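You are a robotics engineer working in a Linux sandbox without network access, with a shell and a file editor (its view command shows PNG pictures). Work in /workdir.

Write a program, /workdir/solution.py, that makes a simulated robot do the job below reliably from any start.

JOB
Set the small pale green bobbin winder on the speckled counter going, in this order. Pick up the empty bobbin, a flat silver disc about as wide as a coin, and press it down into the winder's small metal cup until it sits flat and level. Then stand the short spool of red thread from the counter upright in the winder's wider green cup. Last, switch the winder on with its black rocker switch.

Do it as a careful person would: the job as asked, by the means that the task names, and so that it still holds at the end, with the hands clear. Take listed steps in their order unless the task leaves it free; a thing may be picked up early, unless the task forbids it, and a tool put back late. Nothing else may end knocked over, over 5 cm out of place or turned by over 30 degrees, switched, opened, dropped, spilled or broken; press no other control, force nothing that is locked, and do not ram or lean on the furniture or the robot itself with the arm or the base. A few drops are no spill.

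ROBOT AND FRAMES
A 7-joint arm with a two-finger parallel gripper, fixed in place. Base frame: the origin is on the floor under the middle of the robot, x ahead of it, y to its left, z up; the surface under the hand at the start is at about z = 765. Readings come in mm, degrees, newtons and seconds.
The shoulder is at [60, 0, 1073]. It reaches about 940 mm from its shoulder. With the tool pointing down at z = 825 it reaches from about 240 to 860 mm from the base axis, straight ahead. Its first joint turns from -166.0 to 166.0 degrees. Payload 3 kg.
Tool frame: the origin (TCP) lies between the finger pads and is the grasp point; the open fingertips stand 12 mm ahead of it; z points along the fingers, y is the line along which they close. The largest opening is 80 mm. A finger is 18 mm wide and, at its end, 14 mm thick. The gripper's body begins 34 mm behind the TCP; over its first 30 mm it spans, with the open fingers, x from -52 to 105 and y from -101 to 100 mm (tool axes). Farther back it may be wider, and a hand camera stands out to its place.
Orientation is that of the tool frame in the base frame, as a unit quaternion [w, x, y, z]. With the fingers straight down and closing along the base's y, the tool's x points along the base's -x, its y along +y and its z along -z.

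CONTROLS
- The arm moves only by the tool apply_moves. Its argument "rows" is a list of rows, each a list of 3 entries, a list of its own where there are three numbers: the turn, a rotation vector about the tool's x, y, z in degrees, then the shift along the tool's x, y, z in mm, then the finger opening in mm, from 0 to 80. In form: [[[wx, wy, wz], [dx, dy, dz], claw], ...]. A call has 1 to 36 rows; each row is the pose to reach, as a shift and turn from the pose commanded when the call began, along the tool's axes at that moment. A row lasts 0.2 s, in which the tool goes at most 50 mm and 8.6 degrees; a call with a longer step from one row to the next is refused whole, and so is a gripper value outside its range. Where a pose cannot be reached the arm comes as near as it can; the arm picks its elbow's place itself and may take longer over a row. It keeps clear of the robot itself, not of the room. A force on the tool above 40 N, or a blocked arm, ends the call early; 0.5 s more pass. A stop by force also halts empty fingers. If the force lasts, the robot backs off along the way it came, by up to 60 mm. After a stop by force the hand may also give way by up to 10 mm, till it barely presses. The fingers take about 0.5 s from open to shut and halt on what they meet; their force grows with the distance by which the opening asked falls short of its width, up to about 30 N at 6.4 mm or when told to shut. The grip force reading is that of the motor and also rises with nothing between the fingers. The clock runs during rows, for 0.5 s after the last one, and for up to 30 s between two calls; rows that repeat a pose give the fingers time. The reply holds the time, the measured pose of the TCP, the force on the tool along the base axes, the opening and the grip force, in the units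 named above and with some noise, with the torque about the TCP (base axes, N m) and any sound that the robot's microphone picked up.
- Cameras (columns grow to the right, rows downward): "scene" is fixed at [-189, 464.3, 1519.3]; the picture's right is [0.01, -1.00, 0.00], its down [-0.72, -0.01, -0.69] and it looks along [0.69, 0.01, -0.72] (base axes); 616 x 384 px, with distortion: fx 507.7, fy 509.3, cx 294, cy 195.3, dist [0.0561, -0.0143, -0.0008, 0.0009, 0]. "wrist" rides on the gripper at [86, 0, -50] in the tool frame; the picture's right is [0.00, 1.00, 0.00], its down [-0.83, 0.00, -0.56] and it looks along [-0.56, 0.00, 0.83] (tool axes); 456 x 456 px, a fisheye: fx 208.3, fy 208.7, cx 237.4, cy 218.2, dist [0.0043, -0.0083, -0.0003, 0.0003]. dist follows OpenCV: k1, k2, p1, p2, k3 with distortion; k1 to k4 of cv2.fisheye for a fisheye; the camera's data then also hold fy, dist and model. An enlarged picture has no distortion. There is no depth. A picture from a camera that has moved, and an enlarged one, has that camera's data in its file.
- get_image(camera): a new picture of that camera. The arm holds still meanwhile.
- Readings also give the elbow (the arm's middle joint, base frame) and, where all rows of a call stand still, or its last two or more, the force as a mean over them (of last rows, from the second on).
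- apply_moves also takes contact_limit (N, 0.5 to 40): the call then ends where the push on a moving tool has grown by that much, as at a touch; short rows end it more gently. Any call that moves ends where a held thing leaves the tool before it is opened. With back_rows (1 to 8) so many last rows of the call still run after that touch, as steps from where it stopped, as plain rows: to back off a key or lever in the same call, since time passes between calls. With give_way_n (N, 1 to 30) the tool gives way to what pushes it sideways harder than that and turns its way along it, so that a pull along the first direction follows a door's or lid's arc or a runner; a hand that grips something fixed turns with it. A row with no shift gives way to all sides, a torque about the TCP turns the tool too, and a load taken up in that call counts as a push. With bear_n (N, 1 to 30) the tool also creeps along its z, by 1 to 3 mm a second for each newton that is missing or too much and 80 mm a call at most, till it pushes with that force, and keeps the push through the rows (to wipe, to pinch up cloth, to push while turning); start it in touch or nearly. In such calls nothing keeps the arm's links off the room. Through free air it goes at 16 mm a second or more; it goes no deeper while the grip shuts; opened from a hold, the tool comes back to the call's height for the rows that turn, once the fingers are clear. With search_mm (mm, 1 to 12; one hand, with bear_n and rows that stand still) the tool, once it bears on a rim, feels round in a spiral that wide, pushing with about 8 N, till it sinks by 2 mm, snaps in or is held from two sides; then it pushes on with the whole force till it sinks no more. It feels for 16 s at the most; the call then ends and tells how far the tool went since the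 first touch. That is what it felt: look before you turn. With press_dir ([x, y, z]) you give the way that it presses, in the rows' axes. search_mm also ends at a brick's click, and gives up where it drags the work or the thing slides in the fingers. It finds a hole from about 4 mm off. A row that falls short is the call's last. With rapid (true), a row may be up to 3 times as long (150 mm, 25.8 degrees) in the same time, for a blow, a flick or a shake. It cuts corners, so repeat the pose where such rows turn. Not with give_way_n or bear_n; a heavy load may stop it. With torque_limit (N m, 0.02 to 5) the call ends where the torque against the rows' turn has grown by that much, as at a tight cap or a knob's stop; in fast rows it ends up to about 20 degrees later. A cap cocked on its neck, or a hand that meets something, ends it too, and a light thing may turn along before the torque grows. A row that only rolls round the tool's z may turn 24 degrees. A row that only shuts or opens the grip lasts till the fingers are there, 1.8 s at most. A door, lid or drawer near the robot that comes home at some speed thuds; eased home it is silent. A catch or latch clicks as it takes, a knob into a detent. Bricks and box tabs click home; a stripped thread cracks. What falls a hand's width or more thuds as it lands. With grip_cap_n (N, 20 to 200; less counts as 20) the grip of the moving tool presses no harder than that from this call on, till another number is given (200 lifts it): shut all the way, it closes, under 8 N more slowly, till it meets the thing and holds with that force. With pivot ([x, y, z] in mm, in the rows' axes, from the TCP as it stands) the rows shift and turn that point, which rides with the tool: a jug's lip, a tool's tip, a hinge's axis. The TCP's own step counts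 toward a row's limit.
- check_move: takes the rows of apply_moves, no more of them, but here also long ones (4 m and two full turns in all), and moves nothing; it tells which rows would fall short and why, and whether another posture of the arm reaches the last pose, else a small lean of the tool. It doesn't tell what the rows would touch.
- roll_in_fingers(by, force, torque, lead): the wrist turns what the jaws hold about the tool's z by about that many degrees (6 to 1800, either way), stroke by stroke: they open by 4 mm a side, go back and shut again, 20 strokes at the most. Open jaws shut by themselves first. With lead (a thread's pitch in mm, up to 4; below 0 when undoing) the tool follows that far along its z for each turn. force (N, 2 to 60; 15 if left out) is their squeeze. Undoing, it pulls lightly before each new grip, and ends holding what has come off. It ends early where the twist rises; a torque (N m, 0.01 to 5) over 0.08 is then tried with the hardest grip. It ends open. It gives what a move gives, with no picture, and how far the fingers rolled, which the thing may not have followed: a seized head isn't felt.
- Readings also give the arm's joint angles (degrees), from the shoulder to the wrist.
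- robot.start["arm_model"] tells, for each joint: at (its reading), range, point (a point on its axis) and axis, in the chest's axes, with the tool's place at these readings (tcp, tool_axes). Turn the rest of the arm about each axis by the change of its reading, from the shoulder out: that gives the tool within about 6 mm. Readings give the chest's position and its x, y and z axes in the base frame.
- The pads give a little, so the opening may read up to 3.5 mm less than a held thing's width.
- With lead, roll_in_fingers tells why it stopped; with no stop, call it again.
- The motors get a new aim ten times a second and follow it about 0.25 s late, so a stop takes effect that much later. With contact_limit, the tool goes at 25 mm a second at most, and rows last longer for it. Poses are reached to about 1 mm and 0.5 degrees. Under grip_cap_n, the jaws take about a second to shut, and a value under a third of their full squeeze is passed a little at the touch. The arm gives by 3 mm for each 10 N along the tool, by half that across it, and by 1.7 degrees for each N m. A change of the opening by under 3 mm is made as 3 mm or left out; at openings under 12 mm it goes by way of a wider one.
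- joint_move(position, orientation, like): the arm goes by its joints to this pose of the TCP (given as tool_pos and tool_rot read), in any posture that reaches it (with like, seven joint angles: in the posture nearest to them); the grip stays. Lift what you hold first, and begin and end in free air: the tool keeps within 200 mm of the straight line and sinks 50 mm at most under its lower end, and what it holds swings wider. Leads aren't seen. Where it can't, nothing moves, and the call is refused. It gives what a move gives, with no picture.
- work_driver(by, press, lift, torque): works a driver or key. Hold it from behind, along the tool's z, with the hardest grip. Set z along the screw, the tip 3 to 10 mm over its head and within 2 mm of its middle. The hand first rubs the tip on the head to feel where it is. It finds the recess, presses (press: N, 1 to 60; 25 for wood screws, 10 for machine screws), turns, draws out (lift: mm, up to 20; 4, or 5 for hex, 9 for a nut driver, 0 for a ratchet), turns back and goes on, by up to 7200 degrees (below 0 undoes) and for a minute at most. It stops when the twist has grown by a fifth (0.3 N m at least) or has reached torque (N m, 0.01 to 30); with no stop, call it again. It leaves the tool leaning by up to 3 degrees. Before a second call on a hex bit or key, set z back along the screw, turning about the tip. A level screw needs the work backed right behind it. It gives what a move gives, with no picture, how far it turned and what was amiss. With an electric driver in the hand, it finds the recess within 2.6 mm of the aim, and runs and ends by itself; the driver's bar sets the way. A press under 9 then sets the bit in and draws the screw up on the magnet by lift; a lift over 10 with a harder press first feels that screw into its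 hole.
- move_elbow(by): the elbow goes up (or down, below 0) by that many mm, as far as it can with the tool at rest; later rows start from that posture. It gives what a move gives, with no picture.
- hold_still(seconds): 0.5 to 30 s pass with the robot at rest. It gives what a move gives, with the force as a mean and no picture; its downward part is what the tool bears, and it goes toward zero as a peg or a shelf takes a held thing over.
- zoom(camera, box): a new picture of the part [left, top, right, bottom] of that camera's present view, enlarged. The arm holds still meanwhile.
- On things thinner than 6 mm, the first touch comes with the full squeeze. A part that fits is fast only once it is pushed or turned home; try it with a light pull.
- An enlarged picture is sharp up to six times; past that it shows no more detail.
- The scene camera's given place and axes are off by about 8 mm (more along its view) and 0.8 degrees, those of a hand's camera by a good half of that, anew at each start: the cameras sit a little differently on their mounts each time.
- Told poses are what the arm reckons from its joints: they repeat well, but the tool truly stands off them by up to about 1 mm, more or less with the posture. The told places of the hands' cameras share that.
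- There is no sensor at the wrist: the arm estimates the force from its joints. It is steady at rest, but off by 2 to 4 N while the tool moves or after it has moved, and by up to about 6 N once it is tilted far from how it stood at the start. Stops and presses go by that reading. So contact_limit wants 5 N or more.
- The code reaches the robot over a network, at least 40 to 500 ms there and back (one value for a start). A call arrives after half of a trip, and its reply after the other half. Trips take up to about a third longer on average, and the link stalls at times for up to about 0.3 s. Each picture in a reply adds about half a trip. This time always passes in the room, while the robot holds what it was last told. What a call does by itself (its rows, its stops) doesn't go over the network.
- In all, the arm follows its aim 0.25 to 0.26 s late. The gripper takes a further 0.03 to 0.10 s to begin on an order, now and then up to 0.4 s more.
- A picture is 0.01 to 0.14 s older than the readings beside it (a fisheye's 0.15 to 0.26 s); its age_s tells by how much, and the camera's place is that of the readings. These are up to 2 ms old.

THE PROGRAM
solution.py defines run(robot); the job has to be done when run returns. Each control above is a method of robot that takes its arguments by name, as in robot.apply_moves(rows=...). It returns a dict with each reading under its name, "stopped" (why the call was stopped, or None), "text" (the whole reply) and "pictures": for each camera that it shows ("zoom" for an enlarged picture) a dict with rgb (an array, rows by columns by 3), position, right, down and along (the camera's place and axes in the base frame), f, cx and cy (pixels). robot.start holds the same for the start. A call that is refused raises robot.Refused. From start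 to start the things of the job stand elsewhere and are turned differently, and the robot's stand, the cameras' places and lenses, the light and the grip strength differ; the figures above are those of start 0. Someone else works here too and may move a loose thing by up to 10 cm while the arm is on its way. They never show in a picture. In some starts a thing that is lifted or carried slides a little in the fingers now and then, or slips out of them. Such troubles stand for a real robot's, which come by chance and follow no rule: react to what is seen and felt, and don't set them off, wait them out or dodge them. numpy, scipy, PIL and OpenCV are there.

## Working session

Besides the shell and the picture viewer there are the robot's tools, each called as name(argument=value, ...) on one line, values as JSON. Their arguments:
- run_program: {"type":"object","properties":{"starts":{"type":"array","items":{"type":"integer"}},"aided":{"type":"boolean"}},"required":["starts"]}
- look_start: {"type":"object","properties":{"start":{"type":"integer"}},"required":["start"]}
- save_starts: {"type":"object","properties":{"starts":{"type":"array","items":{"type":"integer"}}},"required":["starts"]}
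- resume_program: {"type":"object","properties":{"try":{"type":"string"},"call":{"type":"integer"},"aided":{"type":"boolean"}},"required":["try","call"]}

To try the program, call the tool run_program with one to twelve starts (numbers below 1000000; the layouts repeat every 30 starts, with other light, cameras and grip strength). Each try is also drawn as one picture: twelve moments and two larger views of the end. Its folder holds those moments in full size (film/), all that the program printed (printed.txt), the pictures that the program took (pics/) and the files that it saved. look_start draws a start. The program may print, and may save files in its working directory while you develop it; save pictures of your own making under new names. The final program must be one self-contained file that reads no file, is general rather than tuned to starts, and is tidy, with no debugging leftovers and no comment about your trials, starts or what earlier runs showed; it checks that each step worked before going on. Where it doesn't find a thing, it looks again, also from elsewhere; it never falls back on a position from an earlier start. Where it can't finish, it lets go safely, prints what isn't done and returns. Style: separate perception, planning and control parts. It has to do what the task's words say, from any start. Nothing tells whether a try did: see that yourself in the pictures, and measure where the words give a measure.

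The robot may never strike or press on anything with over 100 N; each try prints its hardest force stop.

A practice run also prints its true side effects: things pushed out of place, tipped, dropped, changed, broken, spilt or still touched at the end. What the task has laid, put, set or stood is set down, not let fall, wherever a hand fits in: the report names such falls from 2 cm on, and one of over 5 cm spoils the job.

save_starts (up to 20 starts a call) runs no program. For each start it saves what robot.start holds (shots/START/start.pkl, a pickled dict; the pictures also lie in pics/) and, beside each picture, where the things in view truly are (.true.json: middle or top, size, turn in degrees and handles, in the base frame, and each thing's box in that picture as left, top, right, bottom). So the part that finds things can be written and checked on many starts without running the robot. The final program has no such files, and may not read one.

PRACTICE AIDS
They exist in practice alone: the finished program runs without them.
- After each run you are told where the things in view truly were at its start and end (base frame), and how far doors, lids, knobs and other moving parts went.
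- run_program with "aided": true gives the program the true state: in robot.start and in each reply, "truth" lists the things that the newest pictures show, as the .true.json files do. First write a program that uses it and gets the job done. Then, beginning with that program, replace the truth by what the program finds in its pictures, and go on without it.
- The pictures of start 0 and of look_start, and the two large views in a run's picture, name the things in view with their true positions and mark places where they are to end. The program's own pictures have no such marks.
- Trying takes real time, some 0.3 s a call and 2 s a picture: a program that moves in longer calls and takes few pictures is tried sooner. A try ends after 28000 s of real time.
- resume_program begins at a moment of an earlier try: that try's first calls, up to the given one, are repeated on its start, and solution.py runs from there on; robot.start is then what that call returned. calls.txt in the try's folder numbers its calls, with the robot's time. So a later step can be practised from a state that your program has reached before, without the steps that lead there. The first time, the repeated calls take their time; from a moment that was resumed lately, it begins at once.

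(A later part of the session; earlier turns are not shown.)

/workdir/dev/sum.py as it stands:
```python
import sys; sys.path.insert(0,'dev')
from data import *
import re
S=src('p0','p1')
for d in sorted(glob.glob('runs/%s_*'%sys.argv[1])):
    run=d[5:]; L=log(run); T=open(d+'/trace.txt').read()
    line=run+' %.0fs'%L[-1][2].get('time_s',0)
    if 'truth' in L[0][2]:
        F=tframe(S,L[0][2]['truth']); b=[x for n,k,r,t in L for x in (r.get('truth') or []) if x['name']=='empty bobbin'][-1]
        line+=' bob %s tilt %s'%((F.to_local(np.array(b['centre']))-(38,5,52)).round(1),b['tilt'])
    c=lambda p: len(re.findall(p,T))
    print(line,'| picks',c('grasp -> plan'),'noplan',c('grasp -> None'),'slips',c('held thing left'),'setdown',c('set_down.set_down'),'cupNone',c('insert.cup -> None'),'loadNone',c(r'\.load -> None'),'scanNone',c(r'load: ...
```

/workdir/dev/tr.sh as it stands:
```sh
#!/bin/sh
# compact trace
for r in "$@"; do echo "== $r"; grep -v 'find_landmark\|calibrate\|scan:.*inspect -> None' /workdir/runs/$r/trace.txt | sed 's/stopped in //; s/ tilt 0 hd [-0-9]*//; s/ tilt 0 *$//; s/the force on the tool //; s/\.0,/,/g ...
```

run_program(starts=[30,31,47,59,33,52], aided=true)

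```text
start 30: the program ran to its end; ended at 230 s after 140 calls; force stops 0; side effects: none; picture: runs/039_start30/film.png
truly, at the start (base frame, mm): empty bobbin middle [357.0, 609.0, 771.0], turned -159.0 degrees; bobbin winder bobbin seat top [448.0, 634.0, 811.0], turned -45.0 degrees; thread spool middle [195.0, 621.0, 786.0], turned -74.0 degrees; bobbin winder spool holder top [400.0, 689.0, 808.0], turned -45.0 degrees; bobbin winder power switch middle [400.0, 640.0, 813.0], turned to -7.0 degrees (shut -7.0, open 7.0); sewing machine stitch dial middle [131.0, 704.0, 915.0], turned to 0.0 degrees (shut 0.0, open 70.0); thread spool middle [156.0, 792.0, 1071.0], turned 45.0 degrees; sewing machine handwheel middle [236.0, 698.0, 985.0], turned to 0.0 degrees (shut 0.0, open 360.0); leather bookmark middle [-106.0, 700.0, 766.0], turned -45.0 degrees
truly, at the end (base frame, mm): empty bobbin middle [448.0, 633.0, 817.0], turned 77.0 degrees; bobbin winder bobbin seat top [448.0, 634.0, 811.0], turned 119.0 degrees; thread spool middle [400.0, 689.0, 829.0], turned -145.0 degrees; bobbin winder spool holder top [400.0, 689.0, 808.0], turned -45.0 degrees; bobbin winder power switch middle [399.0, 640.0, 813.0], turned to 7.0 degrees (shut -7.0, open 7.0); thread spool middle [290.0, 431.0, 786.0], turned 45.0 degrees; sewing machine handwheel middle [236.0, 698.0, 985.0], turned to 0.0 degrees (shut 0.0, open 360.0); sewing machine power switch middle [230.0, 704.0, 805.0], turned to -7.0 degrees (shut -7.0, open 7.0); bobbin winder spindle cup middle [448.0, 634.0, 811.0], turned to 3764.1 degrees (shut 0.0, open 360.0); bobbin winder middle [417.0, 658.0, 794.0], turned -45.0 degrees; sewing machine stitch dial middle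 [131.0, 704.0, 915.0], turned to 0.0 degrees (shut 0.0, open 70.0); laminator reverse button middle [527.0, 463.0, 858.0], slid to -0.0 (shut 0.0, open 3.0); thread spool middle [156.0, 792.0, 1071.0], turned 45.0 degrees; card in a laminating pouch middle [495.0, 240.0, 795.0], turned -45.0 degrees; sewing machine middle [94.0, 857.0, 915.0], turned -45.0 degrees; laminator middle [615.0, 360.0, 810.0], turned -45.0 degrees
truly, parts that move: bobbin winder power switch turns from -7 (shut) to 7 (open) degrees: -7 at the start, -7 to 7 on the way, 7 at the end; sewing machine stitch dial turns from 0 (shut) to 70 (open) degrees: 0 at the start, 0 to 0 on the way, 0 at the end; sewing machine handwheel turns from 0 (shut) to 360 (open) degrees: 0 at the start, 0 to 0 on the way, 0 at the end; bobbin winder spindle cup turns from 0 (shut) to 360 (open) degrees: 0 at the start, -2.6 to 3764.1 on the way, 3764.1 at the end; sewing machine power switch turns from -7 (shut) to 7 (open) degrees: -7 at the start, -7 to -7 on the way, -7 at the end; laminator reverse button slides from 0 (shut) to 3 (open) mm: -0 at the start, -0 to -0 on the way, -0 at the end
Done: the bobbin and the spool are in their cups and the winder runs.

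start 31: the program ran to its end; ended at 213 s after 112 calls; force stops 0; side effects: none; picture: runs/039_start31/film.png
truly, at the start (base frame, mm): empty bobbin middle [265.0, 321.0, 771.0], turned 142.0 degrees; bobbin winder bobbin seat top [518.0, 634.0, 811.0], turned -45.0 degrees; thread spool middle [371.0, 601.0, 786.0], turned -36.0 degrees; bobbin winder spool holder top [470.0, 689.0, 808.0], turned -45.0 degrees; bobbin winder power switch middle [471.0, 640.0, 813.0], turned to -7.0 degrees (shut -7.0, open 7.0); card in a laminating pouch middle [566.0, 240.0, 795.0], turned -45.0 degrees
truly, at the end (base frame, mm): empty bobbin middle [518.0, 634.0, 817.0], turned 162.0 degrees; bobbin winder bobbin seat top [518.0, 634.0, 811.0], turned 50.0 degrees; thread spool middle [471.0, 690.0, 829.0], turned -52.0 degrees; bobbin winder spool holder top [470.0, 689.0, 808.0], turned -45.0 degrees; bobbin winder power switch middle [470.0, 640.0, 813.0], turned to 7.0 degrees (shut -7.0, open 7.0); thread spool middle [361.0, 431.0, 786.0], turned 45.0 degrees; sewing machine handwheel middle [307.0, 697.0, 985.0], turned to 0.0 degrees (shut 0.0, open 360.0); sewing machine power switch middle [301.0, 704.0, 805.0], turned to -7.0 degrees (shut -7.0, open 7.0); bobbin winder spindle cup middle [518.0, 634.0, 811.0], turned to 3694.6 degrees (shut 0.0, open 360.0); bobbin winder middle [488.0, 658.0, 794.0], turned -45.0 degrees; sewing machine stitch dial middle [202.0, 704.0, 915.0], turned to 0.0 degrees (shut 0.0, open 70.0); laminator reverse button middle [598.0, 463.0, 858.0], slid to -0.0 (shut 0.0, open 3.0); thread spool middle [226.0, 792.0, 1071.0], turned 45.0 degrees; card in a laminating pouch middle [566.0, 240.0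, 795.0], turned -45.0 degrees; sewing machine middle [165.0, 857.0, 915.0], turned -45.0 degrees; laminator middle [686.0, 360.0, 810.0], turned -45.0 degrees
truly, parts that move: bobbin winder power switch turns from -7 (shut) to 7 (open) degrees: -7 at the start, -7 to 7 on the way, 7 at the end; sewing machine handwheel turns from 0 (shut) to 360 (open) degrees: 0 at the start, 0 to 0 on the way, 0 at the end; sewing machine stitch dial turns from 0 (shut) to 70 (open) degrees: 0 at the start, 0 to 0 on the way, 0 at the end; laminator reverse button slides from 0 (shut) to 3 (open) mm: -0 at the start, -0 to -0 on the way, -0 at the end; sewing machine power switch turns from -7 (shut) to 7 (open) degrees: -7 at the start, -7 to -7 on the way, -7 at the end; bobbin winder spindle cup turns from 0 (shut) to 360 (open) degrees: 0 at the start, 0 to 3694.6 on the way, 3694.6 at the end
Done: the bobbin and the spool are in their cups and the winder runs.

start 47: the program ran to its end; ended at 57 s after 43 calls; force stops 0; side effects: none; picture: runs/039_start47/film.png
truly, at the start (base frame, mm): empty bobbin middle [37.0, 549.0, 771.0], turned 177.0 degrees; bobbin winder bobbin seat top [448.0, 634.0, 811.0], turned -45.0 degrees; thread spool middle [195.0, 623.0, 786.0], turned 123.0 degrees; bobbin winder spool holder top [400.0, 689.0, 808.0], turned -45.0 degrees; bobbin winder power switch middle [400.0, 640.0, 813.0], turned to -7.0 degrees (shut -7.0, open 7.0); card in a laminating pouch middle [495.0, 240.0, 795.0], turned -45.0 degrees; laminator reverse button middle [527.0, 463.0, 858.0], slid to -0.0 (shut 0.0, open 3.0); laminator middle [615.0, 360.0, 810.0], turned -45.0 degrees; thread spool middle [290.0, 431.0, 786.0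], turned 45.0 degrees
truly, at the end (base frame, mm): empty bobbin middle [131.0, 480.0, 771.0], turned 176.0 degrees; bobbin winder bobbin seat top [448.0, 634.0, 811.0], turned -45.0 degrees; thread spool middle [195.0, 623.0, 786.0], turned 123.0 degrees; bobbin winder spool holder top [400.0, 689.0, 808.0], turned -45.0 degrees; bobbin winder power switch middle [400.0, 640.0, 813.0], turned to -7.0 degrees (shut -7.0, open 7.0); thread spool middle [290.0, 431.0, 786.0], turned 45.0 degrees; sewing machine handwheel middle [236.0, 698.0, 985.0], turned to 0.0 degrees (shut 0.0, open 360.0); sewing machine stitch dial middle [131.0, 704.0, 915.0], turned to 0.0 degrees (shut 0.0, open 70.0); laminator reverse button middle [527.0, 463.0, 858.0], slid to -0.0 (shut 0.0, open 3.0); sewing machine power switch middle [230.0, 704.0, 805.0], turned to -7.0 degrees (shut -7.0, open 7.0); thread spool middle [156.0, 792.0, 1071.0], turned 45.0 degrees; bobbin winder spindle cup middle [448.0, 634.0, 811.0], turned to 0.0 degrees (shut 0.0, open 360.0); bobbin winder middle [417.0, 658.0, 794.0], turned -45.0 degrees; card in a laminating pouch middle [495.0, 240.0, 795.0], turned -45.0 degrees; sewing machine middle [94.0, 857.0, 915.0], turned -45.0 degrees
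truly, parts that move: bobbin winder power switch turns from -7 (shut) to 7 (open) degrees: -7 at the start, -7 to -7 on the way, -7 at the end; laminator reverse button slides from 0 (shut) to 3 (open) mm: -0 at the start, -0 to -0 on the way, -0 at the end; sewing machine handwheel turns from 0 (shut) to 360 (open) degrees: 0 at the start, 0 to 0 on the way, 0 at the end; sewing machine stitch dial turns from 0 (shut) to 70 (open) degrees: 0 at the start, 0 to 0 on the way, 0 at the end; sewing machine power switch turns from -7 (shut) to 7 (open) degrees: -7 at the start, -7 to -7 on the way, -7 at the end; bobbin winder spindle cup turns from 0 (shut) to 360 (open) degrees: 0 at the start, 0 to 0 on the way, 0 at the end; sewing machine bobbin door turns from 0 (shut) to 92 (open) degrees: 0 at the start, 0 to 0 on the way, 0 at the end; sewing machine start button slides from 0 (shut) to 3 (open) mm: -0 at the start, -0 to -0 on the way, -0 at the end
Stopped because scenario: no route. Not done: seat the bobbin in the metal cup; stand the red spool in the green cup; switch the winder on.

start 59: the program ran to its end; ended at 160 s after 102 calls; force stops 0; side effects: none; picture: runs/039_start59/film.png
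truly, at the start (base frame, mm): empty bobbin middle [74.0, 573.0, 771.0], turned -80.0 degrees; bobbin winder bobbin seat top [412.0, 670.0, 811.0], turned -45.0 degrees; thread spool middle [281.0, 516.0, 786.0], turned 72.0 degrees; bobbin winder spool holder top [364.0, 725.0, 808.0], turned -45.0 degrees; bobbin winder power switch middle [364.0, 675.0, 813.0], turned to -7.0 degrees (shut -7.0, open 7.0); card in a laminating pouch middle [460.0, 276.0, 795.0], turned -45.0 degrees; laminator reverse button middle [491.0, 499.0, 858.0], slid to -0.0 (shut 0.0, open 3.0)
truly, at the end (base frame, mm): empty bobbin middle [411.0, 669.0, 817.0], turned 32.0 degrees; bobbin winder bobbin seat top [412.0, 670.0, 811.0], turned 47.0 degrees; thread spool middle [364.0, 724.0, 829.0], turned -138.0 degrees; bobbin winder spool holder top [364.0, 725.0, 808.0], turned -45.0 degrees; bobbin winder power switch middle [364.0, 675.0, 813.0], turned to 7.0 degrees (shut -7.0, open 7.0); thread spool middle [255.0, 467.0, 786.0], turned 45.0 degrees; sewing machine handwheel middle [200.0, 733.0, 985.0], turned to 0.0 degrees (shut 0.0, open 360.0); sewing machine power switch middle [194.0, 739.0, 805.0], turned to -7.0 degrees (shut -7.0, open 7.0); bobbin winder spindle cup middle [412.0, 670.0, 811.0], turned to 3691.9 degrees (shut 0.0, open 360.0); bobbin winder middle [382.0, 693.0, 794.0], turned -45.0 degrees; sewing machine stitch dial middle [96.0, 739.0, 915.0], turned to 0.0 degrees (shut 0.0, open 70.0); laminator reverse button middle [491.0, 499.0, 858.0], slid to -0.0 (shut 0.0, open 3.0); thread spool middle [120.0, 827.0, 1071.0], turned 45.0 degrees; card in a laminating pouch middle [460.0, 276.0, 795.0], turned -45.0 degrees; sewing machine middle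 [58.0, 893.0, 915.0], turned -45.0 degrees; laminator middle [580.0, 396.0, 810.0], turned -45.0 degrees
truly, parts that move: bobbin winder power switch turns from -7 (shut) to 7 (open) degrees: -7 at the start, -7 to 7 on the way, 7 at the end; laminator reverse button slides from 0 (shut) to 3 (open) mm: -0 at the start, -0 to -0 on the way, -0 at the end; sewing machine handwheel turns from 0 (shut) to 360 (open) degrees: 0 at the start, 0 to 0 on the way, 0 at the end; sewing machine stitch dial turns from 0 (shut) to 70 (open) degrees: 0 at the start, 0 to 0 on the way, 0 at the end; sewing machine power switch turns from -7 (shut) to 7 (open) degrees: -7 at the start, -7 to -7 on the way, -7 at the end; bobbin winder spindle cup turns from 0 (shut) to 360 (open) degrees: 0 at the start, -2.5 to 3691.9 on the way, 3691.9 at the end; sewing machine bobbin door turns from 0 (shut) to 92 (open) degrees: 0 at the start, 0 to 0 on the way, 0 at the end
Done: the bobbin and the spool are in their cups and the winder runs.

start 33: the program ran to its end; ended at 133 s after 96 calls; force stops 0; side effects: none; picture: runs/039_start33/film.png
truly, at the start (base frame, mm): empty bobbin middle [306.0, 334.0, 771.0], turned -29.0 degrees; bobbin winder bobbin seat top [715.0, 182.0, 811.0], turned -90.0 degrees; thread spool middle [372.0, 378.0, 786.0], turned 99.0 degrees; bobbin winder spool holder top [720.0, 255.0, 808.0], turned -90.0 degrees; bobbin winder power switch middle [685.0, 220.0, 813.0], turned to -7.0 degrees (shut -7.0, open 7.0); sewing machine handwheel middle [610.0, 376.0, 985.0], turned to 0.0 degrees (shut 0.0, open 360.0); sewing machine stitch dial middle [540.0, 455.0, 915.0], turned to 0.0 degrees (shut 0.0, open 70.0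); thread spool middle [620.0, 500.0, 1071.0], turned 0.0 degrees; thread spool middle [460.0, 150.0, 786.0], turned 0.0 degrees; sewing machine power switch middle [610.0, 385.0, 805.0], turned to -7.0 degrees (shut -7.0, open 7.0); sewing machine middle [623.0, 590.0, 915.0], turned -90.0 degrees
truly, at the end (base frame, mm): empty bobbin middle [716.0, 182.0, 817.0], turned -170.0 degrees; bobbin winder bobbin seat top [715.0, 182.0, 811.0], turned 122.0 degrees; thread spool middle [720.0, 254.0, 829.0], turned 159.0 degrees; bobbin winder spool holder top [720.0, 255.0, 808.0], turned -90.0 degrees; bobbin winder power switch middle [685.0, 220.0, 813.0], turned to 7.0 degrees (shut -7.0, open 7.0); thread spool middle [460.0, 150.0, 786.0], turned 0.0 degrees; sewing machine handwheel middle [610.0, 376.0, 985.0], turned to 0.0 degrees (shut 0.0, open 360.0); sewing machine power switch middle [610.0, 385.0, 805.0], turned to -7.0 degrees (shut -7.0, open 7.0); bobbin winder spindle cup middle [715.0, 182.0, 811.0], turned to 3092.1 degrees (shut 0.0, open 360.0); bobbin winder middle [710.0, 220.0, 794.0], turned -90.0 degrees; sewing machine stitch dial middle [540.0, 455.0, 915.0], turned to 0.0 degrees (shut 0.0, open 70.0); laminator reverse button middle [650.0, 5.0, 858.0], slid to -0.0 (shut 0.0, open 3.0); thread spool middle [620.0, 500.0, 1071.0], turned 0.0 degrees; card in a laminating pouch middle [470.0, -130.0, 795.0], turned -90.0 degrees; sewing machine middle [623.0, 590.0, 915.0], turned -90.0 degrees; laminator middle [640.0, -130.0, 810.0], turned -90.0 degrees
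truly, parts that move: bobbin winder power switch turns from -7 (shut) to 7 (open) degrees: -7 at the start, -7 to 7 on the way, 7 at the end; sewing machine handwheel turns from 0 (shut) to 360 (open) degrees: 0 at the start, 0 to 0 on the way, 0 at the end; sewing machine stitch dial turns from 0 (shut) to 70 (open) degrees: 0 at the start, 0 to 0 on the way, 0 at the end; sewing machine power switch turns from -7 (shut) to 7 (open) degrees: -7 at the start, -7 to -7 on the way, -7 at the end; laminator reverse button slides from 0 (shut) to 3 (open) mm: -0 at the start, -0 to -0 on the way, -0 at the end; bobbin winder spindle cup turns from 0 (shut) to 360 (open) degrees: 0 at the start, -0.7 to 3092.1 on the way, 3092.1 at the end; sewing machine bobbin door turns from 0 (shut) to 92 (open) degrees: 0 at the start, 0 to 0 on the way, 0 at the end
Done: the bobbin and the spool are in their cups and the winder runs.

start 52: the program ran to its end; ended at 274 s after 201 calls; force stops 0; side effects: none; picture: runs/039_start52/film.png
truly, at the start (base frame, mm): empty bobbin middle [126.0, 477.0, 771.0], turned 112.0 degrees; bobbin winder bobbin seat top [448.0, 634.0, 811.0], turned -45.0 degrees; thread spool middle [229.0, 517.0, 786.0], turned -93.0 degrees; bobbin winder spool holder top [400.0, 689.0, 808.0], turned -45.0 degrees; bobbin winder power switch middle [400.0, 640.0, 813.0], turned to -7.0 degrees (shut -7.0, open 7.0); card in a laminating pouch middle [495.0, 240.0, 795.0], turned -45.0 degrees; laminator reverse button middle [527.0, 463.0, 858.0], slid to -0.0 (shut 0.0, open 3.0); thread spool middle [290.0, 431.0, 786.0], turned 45.0 degrees
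truly, at the end (base frame, mm): empty bobbin middle [454.0, 614.0, 817.0], turned 178.0 degrees; bobbin winder bobbin seat top [454.0, 614.0, 811.0], turned -56.0 degrees; thread spool middle [413.0, 675.0, 829.0], turned 18.0 degrees; bobbin winder spool holder top [413.0, 675.0, 808.0], turned -52.0 degrees; bobbin winder power switch middle [407.0, 626.0, 813.0], turned to 7.0 degrees (shut -7.0, open 7.0); thread spool middle [290.0, 431.0, 786.0], turned 45.0 degrees; sewing machine handwheel middle [236.0, 698.0, 985.0], turned to 0.0 degrees (shut 0.0, open 360.0); sewing machine power switch middle [230.0, 704.0, 805.0], turned to -7.0 degrees (shut -7.0, open 7.0); bobbin winder spindle cup middle [454.0, 614.0, 811.0], turned to 2876.0 degrees (shut 0.0, open 360.0); sewing machine stitch dial middle [131.0, 704.0, 915.0], turned to 0.0 degrees (shut 0.0, open 70.0); bobbin winder middle [427.0, 642.0, 794.0], turned -52.0 degrees; laminator reverse button middle [527.0, 463.0, 858.0], slid to -0.0 (shut 0.0, open 3.0); thread spool middle [156.0, 792.0, 1071.0], turned 45.0 degrees; sewing machine middle [94.0, 857.0, 915.0], turned -45.0 degrees; card in a laminating pouch middle [495.0, 240.0, 795.0], turned -45.0 degrees; laminator middle [615.0, 360.0, 810.0], turned -45.0 degrees
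truly, parts that move: bobbin winder power switch turns from -7 (shut) to 7 (open) degrees: -7 at the start, -7 to 7 on the way, 7 at the end; laminator reverse button slides from 0 (shut) to 3 (open) mm: -0 at the start, -0 to -0 on the way, -0 at the end; sewing machine handwheel turns from 0 (shut) to 360 (open) degrees: 0 at the start, 0 to 0 on the way, 0 at the end; sewing machine stitch dial turns from 0 (shut) to 70 (open) degrees: 0 at the start, 0 to 0 on the way, 0 at the end; sewing machine power switch turns from -7 (shut) to 7 (open) degrees: -7 at the start, -7 to -7 on the way, -7 at the end; bobbin winder spindle cup turns from 0 (shut) to 360 (open) degrees: 0 at the start, 0 to 2876 on the way, 2876 at the end; thread drawer slides from 0 (shut) to 379 (open) mm: 0 at the start, 0 to 0 on the way, 0 at the end
Done: the bobbin and the spool are in their cups and the winder runs.
```

```bash
cd /workdir; dev/tr.sh 039_start52 | cut -c1-150; python dev/sum.py 039
```

```text
== 039_start52
 1.0 #3 survey.rough_winder -> frame [-16.2, -20.3, 0] 1.1 
 19.0 #16 survey.exact_winder -> frame [-0, 0.1, 0] 0.2 
 19.0 SCENARIO slide
 21.3 #18 look_into_cup:bobbin.inspect -> None 
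 24.2 #29 scan:bobbin.inspect -> bobbin [-77.7, -335.2, 5.9] TRUE [-78.7, -333.7, 6]
 24.2 #29 load:bobbin.scan -> bobbin [-77.7, -335.2, 5.9] TRUE [-78.7, -333.7, 6]
 24.2 grasp -> plan [-56.2, -345.9, 19.6] cost 0 yaw 420 pitch 20 top 270
 44.9 #32 pick_up.inspect -> bobbin [-78.1, -334.4, 5.9] TRUE [-78.7, -333.7, 6]
 50.8 #36 insert.load -> load[-7.4, 0.3, 16.6] lean 1.0 at [-57, -345.6, 21.9] TRUE [-55.3, -342.9, 26] tilt 1 
 50.8 #36 insert.insertion -> plan [37.7, 6.8, 69.9] cost 2 yaw 450 pitch 19 top 90 
 55.8 #38 insert.cup -> [38.1, 5.3, 50] 
 55.8 #39 insert.load -> load[-7.6, 0.5, 16.3] lean -4.0 at [38.7, -56.7, 72.1] TRUE [38.7, -53.7, 76] tilt 1 
 57.9 #41 insert.load -> load[-7.5, 0.9, 17.3] lean -4.6 at [38.2, 6.4, 71] TRUE [38, 9.2, 74]
 61.5 #43 stop: row 8: changed by as much as [36.7, 7.2, 71.1] w 18.2 []
 61.5 #43 touch dz 0.4 xy err [-0.4 0.4] joints [ 29. 53. 36. 90. -56. 35. -132.]
 62.9 #45 bobbin_is_level.bobbin_in_cup -> bobbin [38.1, 7.1, 53.9] tilt 12 hd -65 TRUE [37.3, 7.1, 54] tilt 13 
 62.9 #45 insert.bobbin_is_level -> False 
 62.9 #45 load:bobbin.insert -> False 
 65.7 #48 let_go.inspect -> bobbin [37.9, 5.9, 51.9] TRUE [37.3, 7.1, 54] tilt 13 
 65.7 grasp -> plan [59.5, -4.7, 65.6] cost 33 yaw 420 pitch 20 top 129
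 65.7 #48 pick_up.elbow_swing -> None (70s)
 97.3 #51 pick_up.inspect -> bobbin [37, 5.2, 51.9] TRUE [37.3, 7.1, 54] tilt 13 
103.3 #54 set_down.set_down -> plan [95.6, -154.6, 19.8] cost 7 yaw 440 pitch 20 top 86 
106.7 #56 set_down.load -> load[-5.8, 0.2, 14.1] lean -1.3 at [95, -154.8, 23.5] TRUE [95.3, -152.7, 26] tilt 5 
111.1 #58 stop: row 11: changed by as much as [94.5, -154.5, 19.7] w 18.6 []
111.1 #58 touch dz -1.7 xy err [-0.7 0.8] joints [ 29. 35. 22. 123. -79. 16. -94.]
113.8 #61 let_go.inspect -> bobbin [96.1, -154.1, 5.9] TRUE [95.3, -154.1, 6]
113.8 grasp -> plan [96.6, -152.7, 19.6] cost 1 yaw 430 pitch 20 top 78
115.4 #64 pick_up.inspect -> bobbin [96, -154.1, 5.9] TRUE [95.3, -154.1, 6]
121.2 #68 insert.load -> load[-6, 0.7, 11.9] lean -0.2 at [96.1, -154.4, 26.3] TRUE [95.3, -154.1, 26]
121.2 #68 insert.insertion -> plan [37.4, 6.7, 65.1] cost 1 yaw 450 pitch 21 top 85 
123.9 #70 insert.cup -> None 
125.2 #73 insert.exact_winder -> frame [18, -4.6, 0] -7.3 
125.2 #73 insert.insertion -> plan [55.8, -3, 65.1] cost 2 yaw 450 pitch 21 top 150 
128.9 #75 insert.cup -> [56.3, -4.7, 50] 
128.9 #76 insert.load -> load[-6, 0.9, 12] lean 0.1 at [47.5, -66, 72] TRUE [47.2, -66.4, 72] tilt 1 
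131.1 #78 insert.load -> load[-5.8, 0.7, 12.2] lean -0.3 at [55.4, -5.1, 72.2] TRUE [55, -4.9, 72] tilt 1 
135.5 #81 stop: row 8: changed by as much as [55.7, -2.7, 65.2] w 18.9 []
135.5 #81 touch dz -0.1 xy err [0.1 0.9] joints [ 30. 50. 32. 94. -58. 32. -122.]
136.9 #83 bobbin_is_level.bobbin_in_cup -> bobbin [56.6, -4.5, 52.5] tilt 4 hd 79 TRUE [56.4, -4.9, 52]
136.9 #83 insert.bobbin_is_level -> True 
136.9 #83 load:bobbin.insert -> True 
139.7 #86 let_go.inspect -> bobbin [56.1, -4.8, 51.9] TRUE [56.4, -4.9, 52]
139.7 grasp -> plan [-33.8, -232.9, 31] cost 0 yaw 410 pitch 20 top 123
142.2 #89 pick_up.inspect -> None 
142.2 #91 scan:spool.inspect -> red spool [-39.1, -172.9, 21] TRUE [-39.1, -172.5, 21]
142.2 #91 pick_up.scan -> red spool [-39.1, -172.9, 21] TRUE [-39.1, -172.5, 21]
142.2 grasp -> plan [-39.2, -171.4, 31] cost 2 yaw 460 pitch 20 top 83
145.6 #94 pick_up.inspect -> red spool [-38.4, -172.4, 21] TRUE [-39.1, -172.5, 21]
151.4 #98 insert.load -> load[-5.4, 1, 6.6] lean -0.0 at [-38.3, -172.6, 41.8] TRUE [-39.1, -172.5, 41]
151.4 #98 insert.insertion -> plan [-16.6, 12.2, 72] cost 3 yaw 460 pitch 21 top 103 
153.1 #99 stop: row 5: the held thing left the tool; the commanded [-25, -101, 79.3] w 0.0 []
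153.1 #99 load:spool.insert -> False 
155.8 #103 let_go.inspect -> red spool [-31.4, -142, 21] TRUE [-32, -141.4, 21]
155.8 grasp -> plan [-31.7, -140.6, 31] cost 3 yaw 470 pitch 20 top 137
159.1 #106 pick_up.inspect -> red spool [-31, -141.3, 21] TRUE [-32, -141.4, 21]
165.0 #110 insert.load -> load[-4.5, 1.3, 7.8] lean 0.5 at [-30, -141.5, 41.3] TRUE [-30.6, -141.4, 41] tilt 1 
165.0 #110 insert.insertion -> plan [-16.8, 11.1, 72.9] cost 3 yaw 460 pitch 20 top 104 
167.2 #112 insert.cup -> [-14.6, 9.9, 58] 
167.2 #113 insert.load -> load[-4.3, 0.8, 7.7] lean 0.3 at [-13, -52.8, 95.1] TRUE [-12.9, -53, 94]
168.9 #114 stop: row 4: the held thing left the tool; the commanded [-14.9, 10.5, 103.4] w 0.0 ['heard: thud']
168.9 #114 load:spool.insert -> False 
171.4 #117 let_go.inspect -> None 
171.4 #119 scan:spool.inspect -> red spool [21.9, -150, 13.6] tilt 90 hd 114 TRUE [21, -149.1, 13] tilt 90 
171.4 #119 let_go.scan -> red spool [21.9, -150, 13.6] tilt 90 hd 114 TRUE [21, -149.1, 13] tilt 90 
171.4 grasp -> plan [21.9, -150, 16] cost 80 yaw 294 pitch 10 top 161
171.4 #119 pick_up.elbow_swing -> None 
178.6 #123 pick_up.inspect -> red spool [19.4, -149.4, 13.6] tilt 90 hd 114 TRUE [21, -149.1, 13] tilt 90 
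184.7 #127 insert.load -> load[0.9, 1.7, 2] lean 91.0 at [19, -151.3, 34.2] TRUE [21, -149.1, 33] tilt 90 
184.7 #127 insert.insertion -> None 
184.7 #127 load:spool.insert -> False 
184.7 #127 set_down.set_down -> plan [23.9, -161.4, 16.1] cost 1 yaw 300 pitch 10 top 36 
186.0 #129 set_down.load -> load[3.5, 1.3, 1.1] lean 92.6 at [24, -165.3, 36] TRUE [24.6, -161.2, 33] tilt 90 
190.1 #131 stop: row 12: changed by as much as [24.1, -160.7, 15.9] w 25.3 []
190.1 #131 touch dz 0.7 xy err [0.6 0.3] joints [ 46. 39. 18. 109. -18. 45. 8.]
192.8 #134 let_go.inspect -> red spool [22.7, -161.3, 13.6] tilt 90 hd 120 TRUE [24.6, -161.2, 13] tilt 90 
192.8 grasp -> plan [18.8, -152.1, 17.6] cost 50 yaw 300 pitch 40 top 74
192.8 #134 pick_up.elbow_swing -> None 
195.4 #137 pick_up.inspect -> red spool [22.8, -161.3, 13.6] tilt 90 hd 120 TRUE [24.6, -161.2, 13] tilt 90 
201.5 #141 insert.load -> load[6.3, 1.8, 10.3] lean 94.4 at [22.1, -163.8, 33.4] TRUE [23.2, -162.6, 33] tilt 90 
201.5 #141 insert.insertion -> None 
201.5 #141 load:spool.insert -> False 
201.5 #141 set_down.set_down -> plan [23.9, -161.4, 18.7] cost 6 yaw 280 pitch 35 top 39 
203.2 #143 set_down.load -> load[6.8, 1.8, 10.2] lean 88.9 at [23, -173, 34.1] TRUE [25.3, -171.8, 33] tilt 85 
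207.2 #145 stop: row 12: changed by as much as [24.4, -161.2, 20] w 25.9 []
207.2 #145 touch dz 1.4 xy err [ 0.5 -0.2] joints [48. 52. 17. 84. -5. 80. 17.]
209.9 #148 let_go.inspect -> red spool [23.6, -172.7, 13.6] tilt 90 hd 98 TRUE [26, -172.5, 13] tilt 90 
209.9 grasp -> plan [23.4, -162.7, 17.8] cost 19 yaw 278 pitch 40 top 78
211.4 #151 pick_up.inspect -> red spool [24.2, -172.7, 13.6] tilt 90 hd 98 TRUE [26, -172.5, 13] tilt 90 
217.5 #155 insert.load -> load[6.4, 1.5, 9.1] lean 95.1 at [22.5, -173.8, 33.9] TRUE [24.6, -172.5, 32] tilt 90 
217.5 #155 insert.insertion -> None 
217.5 #155 load:spool.insert -> False 
217.5 #155 set_down.set_down -> plan [23.9, -161.4, 20.3] cost 5 yaw 280 pitch 30 top 40 
219.0 #157 set_down.load -> load[6.6, 1, 9.2] lean 86.3 at [23.7, -171.6, 35.4] TRUE [25.3, -170.4, 34] tilt 80 
222.8 #159 stop: row 10: changed by as much as [24.6, -161.2, 22.2] w 25.9 []
222.8 #159 touch dz 2.2 xy err [ 0.6 -0.4] joints [47. 48. 17. 90. -6. 73. 18.]
225.5 #162 let_go.inspect -> red spool [23.5, -170.8, 13.6] tilt 90 hd 100 TRUE [26, -171.1, 13] tilt 90 
225.5 grasp -> plan [23, -160.8, 18] cost 33 yaw 280 pitch 40 top 80
225.5 #162 pick_up.elbow_swing -> None 
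227.7 #165 pick_up.inspect -> red spool [23.5, -171.2, 13.6] tilt 90 hd 100 TRUE [26, -171.1, 13] tilt 90 
233.7 #169 insert.load -> load[4.6, 1.3, 10.6] lean 93.4 at [22.6, -172.3, 33] TRUE [23.9, -171.8, 33] tilt 90 
233.7 #169 insert.insertion -> None 
233.7 #169 load:spool.insert -> False 
233.7 #169 set_down.set_down -> plan [23.9, -161.4, 36.3] cost 40 yaw 240 pitch -30 top 56 
236.8 #170 stop: row 12: the held thing left the tool; the commanded [24.2, -161.7, 56.7] w 0.0 []
239.3 #174 let_go.inspect -> red spool [13.8, -178.5, 21] TRUE [14.7, -179.6, 21]
239.3 grasp -> plan [15.1, -178, 31] cost 2 yaw 390 pitch 20 top 115
245.3 #177 pick_up.inspect -> red spool [14.5, -180.7, 21] TRUE [14.7, -179.6, 21]
251.2 #181 insert.load -> load[-4.5, 0.8, 8.1] lean -0.1 at [14.7, -181.1, 41.3] TRUE [15.4, -180.3, 41]
251.2 #181 insert.insertion -> plan [-15.4, 11.4, 73.2] cost 2 yaw 460 pitch 20 top 104 
254.0 #183 insert.cup -> [-15.2, 9.8, 58] 
254.0 #184 insert.load -> load[-4.5, 1.1, 8.8] lean 0.1 at [-10.8, -51, 94.8] TRUE [-11.5, -51.6, 94]
255.9 #186 insert.load -> load[-4, 0.9, 8.9] lean 0.1 at [-14.7, 10.7, 95.2] TRUE [-15, 9.9, 95]
260.1 #188 stop: row 12: changed by as much as [-16.2, 10.2, 74] w 26.9 []
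260.1 #188 touch dz 0.3 xy err [-0.4 -0.2] joints [ 36. 54. 32. 86. -53. 35. -134.]
261.4 #189 load:spool.insert -> True 
263.9 #192 let_go.inspect -> red spool [-15.1, 9.3, 64] TRUE [-15.7, 9.2, 64]
265.5 #194 look_into_cup:bobbin.inspect -> bobbin [57.5, -5.5, 51.9] TRUE [56.4, -4.9, 52]
265.5 #195 look_into_cup:spool.inspect -> red spool [-15.2, 9.6, 64] TRUE [-15.7, 9.2, 64]
265.5 #195 .count_seated -> 2 
267.9 #196 switch_on.switch_press -> plan [14.6, -33, 66.4] cost 2 yaw 450 pitch 20 top 150 
271.2 #198 stop: row 6: changed by as much as [14.9, -33.6, 65.8] w 0.0 ['heard: click']
271.2 #198 touch dz 2.4 xy err [-0.2 -0.6] joints [ 35. 46. 29. 98. -56. 31. -118.]
274.1 #201 switch_on.lamp -> True 
039_start30 0s bob [0.7 0.7 0. ] tilt 0 | picks 6 noplan 0 slips 0 setdown 2 cupNone 0 loadNone 0 scanNone 0 short 0 elbow 0 tilts ['4', '3'] dz ['0.1', '-1.2', '0.3', '0.2', '1.8', '0.7', '2.1'] 
039_start31 0s bob [-0.  0.  0.] tilt 0 | picks 6 noplan 0 slips 0 setdown 2 cupNone 0 loadNone 0 scanNone 0 short 0 elbow 1 tilts ['3'] dz ['-0.3', '-3.1', '0.1', '0.5', '2.6'] 
039_start33 0s bob [ 1. -0.  0.] tilt 0 | picks 4 noplan 0 slips 1 setdown 0 cupNone 0 loadNone 0 scanNone 0 short 0 elbow 0 tilts ['3'] dz ['0.8', '-0.1', '2.1'] 
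039_start47 57s bob [-115.3 -333.   -46. ] tilt 0 | picks 1 noplan 0 slips 0 setdown 1 cupNone 0 loadNone 0 scanNone 0 short 0 elbow 0 tilts [] dz ['0.1'] 
039_start52 0s bob [18.4 -9.9  0. ] tilt 0 | picks 11 noplan 0 slips 3 setdown 5 cupNone 1 loadNone 0 scanNone 0 short 0 elbow 0 tilts ['12', '4'] dz ['0.4', '-1.7', '-0.1', '0.7', '1.4', '2.2', '0.3', '2.4'] 
039_start59 0s bob [1.4 1.4 0. ] tilt 0 | picks 4 noplan 0 slips 0 setdown 1 cupNone 0 loadNone 0 scanNone 0 short 0 elbow 0 tilts ['5'] dz ['-1.7', '0.5', '-0.0', '3.0', '2.1'] 
```

```bash
cd /workdir; for r in 30 31 59; do dev/tr.sh 039_start$r | sed -n '/PUT/,$p' | head -22 | cut -c1-150; echo; done; cat /tmp/mc[01].txt | wc -l;  grep -h "NO\|LOOP\|Error\|survey" /tmp/mc[01].txt; pgrep -af mc.py
```

```text
 85.0 PUT
 88.3 #63 let_go.inspect -> red spool [-134.9, -112.8, 21] TRUE [-135.2, -111.7, 21]
 92.9 grasp -> plan [39.9, 5.3, 65.6] cost 17 yaw 390 pitch 20 top 270
 95.9 #67 pick_up.inspect -> bobbin [38.2, 4.4, 51.9] TRUE [38, 5, 52]
103.2 #70 set_down.set_down -> plan [26, -156.1, 19.2] cost 5 yaw 440 pitch 20 top 86 
106.2 #72 set_down.load -> load[-5.6, 0.7, 11.7] lean 0.2 at [25.6, -157.7, 26.1] TRUE [25.3, -156.2, 26] tilt 1 
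111.6 #74 stop: row 13: changed by as much as [24.5, -155.9, 19.2] w 19.1 []
111.6 #74 touch dz 0.3 xy err [-0.9 1.2] joints [ 44. 35. 16. 120. -69. 17. -95.]
115.0 #77 let_go.inspect -> bobbin [26, -157.6, 5.9] TRUE [25.3, -156.2, 6]
115.0 grasp -> plan [26.5, -156.2, 19.6] cost 0 yaw 430 pitch 20 top 77
117.3 #80 pick_up.inspect -> bobbin [25.9, -157.6, 5.9] TRUE [25.3, -156.2, 6]
124.7 #84 insert.load -> load[-5.8, 1, 12.2] lean 0.2 at [25.9, -157.7, 26.4] TRUE [26, -156.9, 26]
124.7 #84 insert.insertion -> plan [36.6, 5.4, 65.3] cost 1 yaw 450 pitch 20 top 85 
127.9 #86 insert.cup -> [37.8, 4.3, 50] 
127.9 #87 insert.load -> load[-6.2, 0.7, 11.7] lean 0.2 at [37.7, -57.5, 71.9] TRUE [37.3, -56.5, 71] tilt 1 
131.2 #89 insert.load -> load[-6, 0.9, 11.9] lean -0.2 at [36.9, 5.1, 71] TRUE [36.6, 6.4, 71] tilt 1 
135.7 #91 stop: row 8: changed by as much as [35.5, 6.8, 65.3] w 19.4 []
135.7 #91 touch dz 0.2 xy err [-0.4 1.5] joints [ 34. 51. 29. 90. -50. 31. -135.]
137.1 #93 bobbin_is_level.bobbin_in_cup -> bobbin [36.7, 4.9, 52.4] tilt 3 hd 173 TRUE [35.9, 5.7, 52]
137.1 #93 insert.bobbin_is_level -> True 
137.1 #93 load:bobbin.insert -> True 
140.9 #96 let_go.inspect -> bobbin [37.1, 5, 51.9] TRUE [35.9, 5.7, 52]

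 56.5 PUT
 59.9 #41 let_go.inspect -> bobbin [-133.1, -109.7, 5.9] TRUE [-132.4, -110.3, 6]
 64.4 grasp -> plan [-130.5, -108.9, 21.8] cost 143 yaw 375 pitch -30 top 270
 64.4 #42 pick_up.elbow_swing -> [35.32, 13.73, 25, 117.72, -20.6, 48.88, -92.32] (62s)
 98.2 grasp -> plan [-130.1, -108.8, 19.9] cost 129 yaw 375 pitch -25 top 210
114.1 #47 pick_up.inspect -> bobbin [-133.1, -110.3, 5.9] TRUE [-132.4, -110.3, 6]
121.5 #51 insert.load -> load[3.3, -0.1, 14.2] lean -2.7 at [-124.3, -106.9, 26.5] TRUE [-123.2, -106.7, 26]
121.5 #51 insert.insertion -> None 
121.5 #51 load:bobbin.insert -> False 
121.5 #51 set_down.set_down -> plan [-78.4, -225.3, 20.7] cost 5 yaw 380 pitch -20 top 43 
125.1 #53 set_down.load -> load[3.8, 0.5, 15.5] lean 14.1 at [-80.2, -225.7, 25.2] TRUE [-78.7, -224.8, 27] tilt 5 
125.1 #53 set_down.set_down -> plan [-78.4, -225.3, 24.1] cost 16 yaw 380 pitch -20 top 44 
127.3 #55 set_down.load -> load[3.8, 0.1, 15.4] lean 14.0 at [-80.1, -225.2, 28.1] TRUE [-78.7, -224.8, 30] tilt 5 
133.2 #57 stop: row 14: changed by as much as [-78.3, -224.9, 20.9] w 18.2 []
133.2 #57 touch dz -3.1 xy err [0.3 0.3] joints [ 32. 41. 34. 116. -3. 29. -94.]
136.4 #60 let_go.inspect -> bobbin [-79.6, -224.5, 5.9] TRUE [-79.4, -225.5, 6]
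136.4 grasp -> plan [-80.1, -223.1, 19.6] cost 10 yaw 470 pitch 20 top 79
141.9 #63 pick_up.inspect -> bobbin [-79.2, -225.2, 5.9] TRUE [-79.4, -225.5, 6]
149.3 #67 insert.load -> load[-6.9, 0.2, 11.8] lean -0.3 at [-79, -225.3, 26.3] TRUE [-78.7, -224.8, 26]
149.3 #67 insert.insertion -> plan [37.9, 7.8, 65.3] cost 1 yaw 450 pitch 21 top 85 
153.7 #69 insert.cup -> [37.9, 5.3, 50] 
153.7 #70 insert.load -> load[-6.6, -0.4, 12.2] lean 0.2 at [38.8, -56.1, 71.2] TRUE [39.4, -55.8, 71] tilt 1 

 51.8 PUT
 55.0 #41 let_go.inspect -> bobbin [-199.3, -238.8, 5.9] TRUE [-198.9, -237.5, 6]
 58.7 grasp -> plan [-199.3, -235, 19.8] cost 101 yaw 450 pitch 50 top 270
 58.7 #42 pick_up.elbow_swing -> None (8s)
 70.8 #45 pick_up.inspect -> bobbin [-198.7, -238.7, 5.9] TRUE [-198.9, -237.5, 6]
 77.9 #49 insert.load -> load[-13.3, 0, 5.3] lean 2.8 at [-199.3, -239.1, 26.6] TRUE [-199.6, -238.2, 26]
 77.9 #49 insert.insertion -> None 
 77.9 #49 load:bobbin.insert -> False 
 77.9 #49 set_down.set_down -> plan [-78.4, -261.9, 19.7] cost 11 yaw 440 pitch 40 top 40 
 81.2 #51 set_down.load -> load[-13.1, 0.4, 5.5] lean -6.5 at [-79.3, -268.2, 26.4] TRUE [-79.4, -266.5, 26] tilt 10 
 86.2 #53 stop: row 11: changed by as much as [-78.5, -261.4, 20.2] w 19.2 []
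 86.2 #53 touch dz 0.5 xy err [0.2 0.4] joints [ 50. 38. 36. 125. -107. 46. -44.]
 89.4 #56 let_go.inspect -> bobbin [-79.5, -268.7, 5.9] TRUE [-80.1, -267.2, 6]
 89.4 grasp -> plan [-79.5, -267.2, 19.6] cost 2 yaw 450 pitch 20 top 78
 91.8 #59 pick_up.inspect -> bobbin [-79.4, -268.9, 5.9] TRUE [-80.1, -267.2, 6]
 98.9 #63 insert.load -> load[-6.6, -0.4, 12.4] lean 0.3 at [-80, -268.9, 25.4] TRUE [-80.1, -267.2, 25]
 98.9 #63 insert.insertion -> plan [39, 5.4, 65.7] cost 1 yaw 450 pitch 20 top 86 
103.6 #65 insert.cup -> [38.5, 3.4, 50] 
103.6 #66 insert.load -> load[-6.7, -0.3, 12.3] lean -0.0 at [38.6, -58.1, 72.7] TRUE [38.7, -56.5, 73]
106.5 #68 insert.load -> load[-6.7, 0.1, 12.2] lean -0.4 at [38.5, 3.6, 73.4] TRUE [38, 5, 73]
110.9 #70 touch dz -0.0 xy err [0. 0.] joints [ 31. 57. 40. 86. -63. 38. -126.]
113.4 #72 bobbin_is_level.bobbin_in_cup -> bobbin [37.8, 4.5, 52.6] tilt 5 hd 142 TRUE [37.3, 5.7, 52]

341
4 bobbin [-88.   0.] cNone NOGRASP 103s GAP 99 99
4 bobbin [-143.  -21.] cNone NOGRASP 97s GAP 99 99
20 bobbin [-128.  -23.] cNone NOGRASP 59s GAP 99 99
20 bobbin [-119.  -90.] cNone NOGRASP 58s GAP 99 99
```

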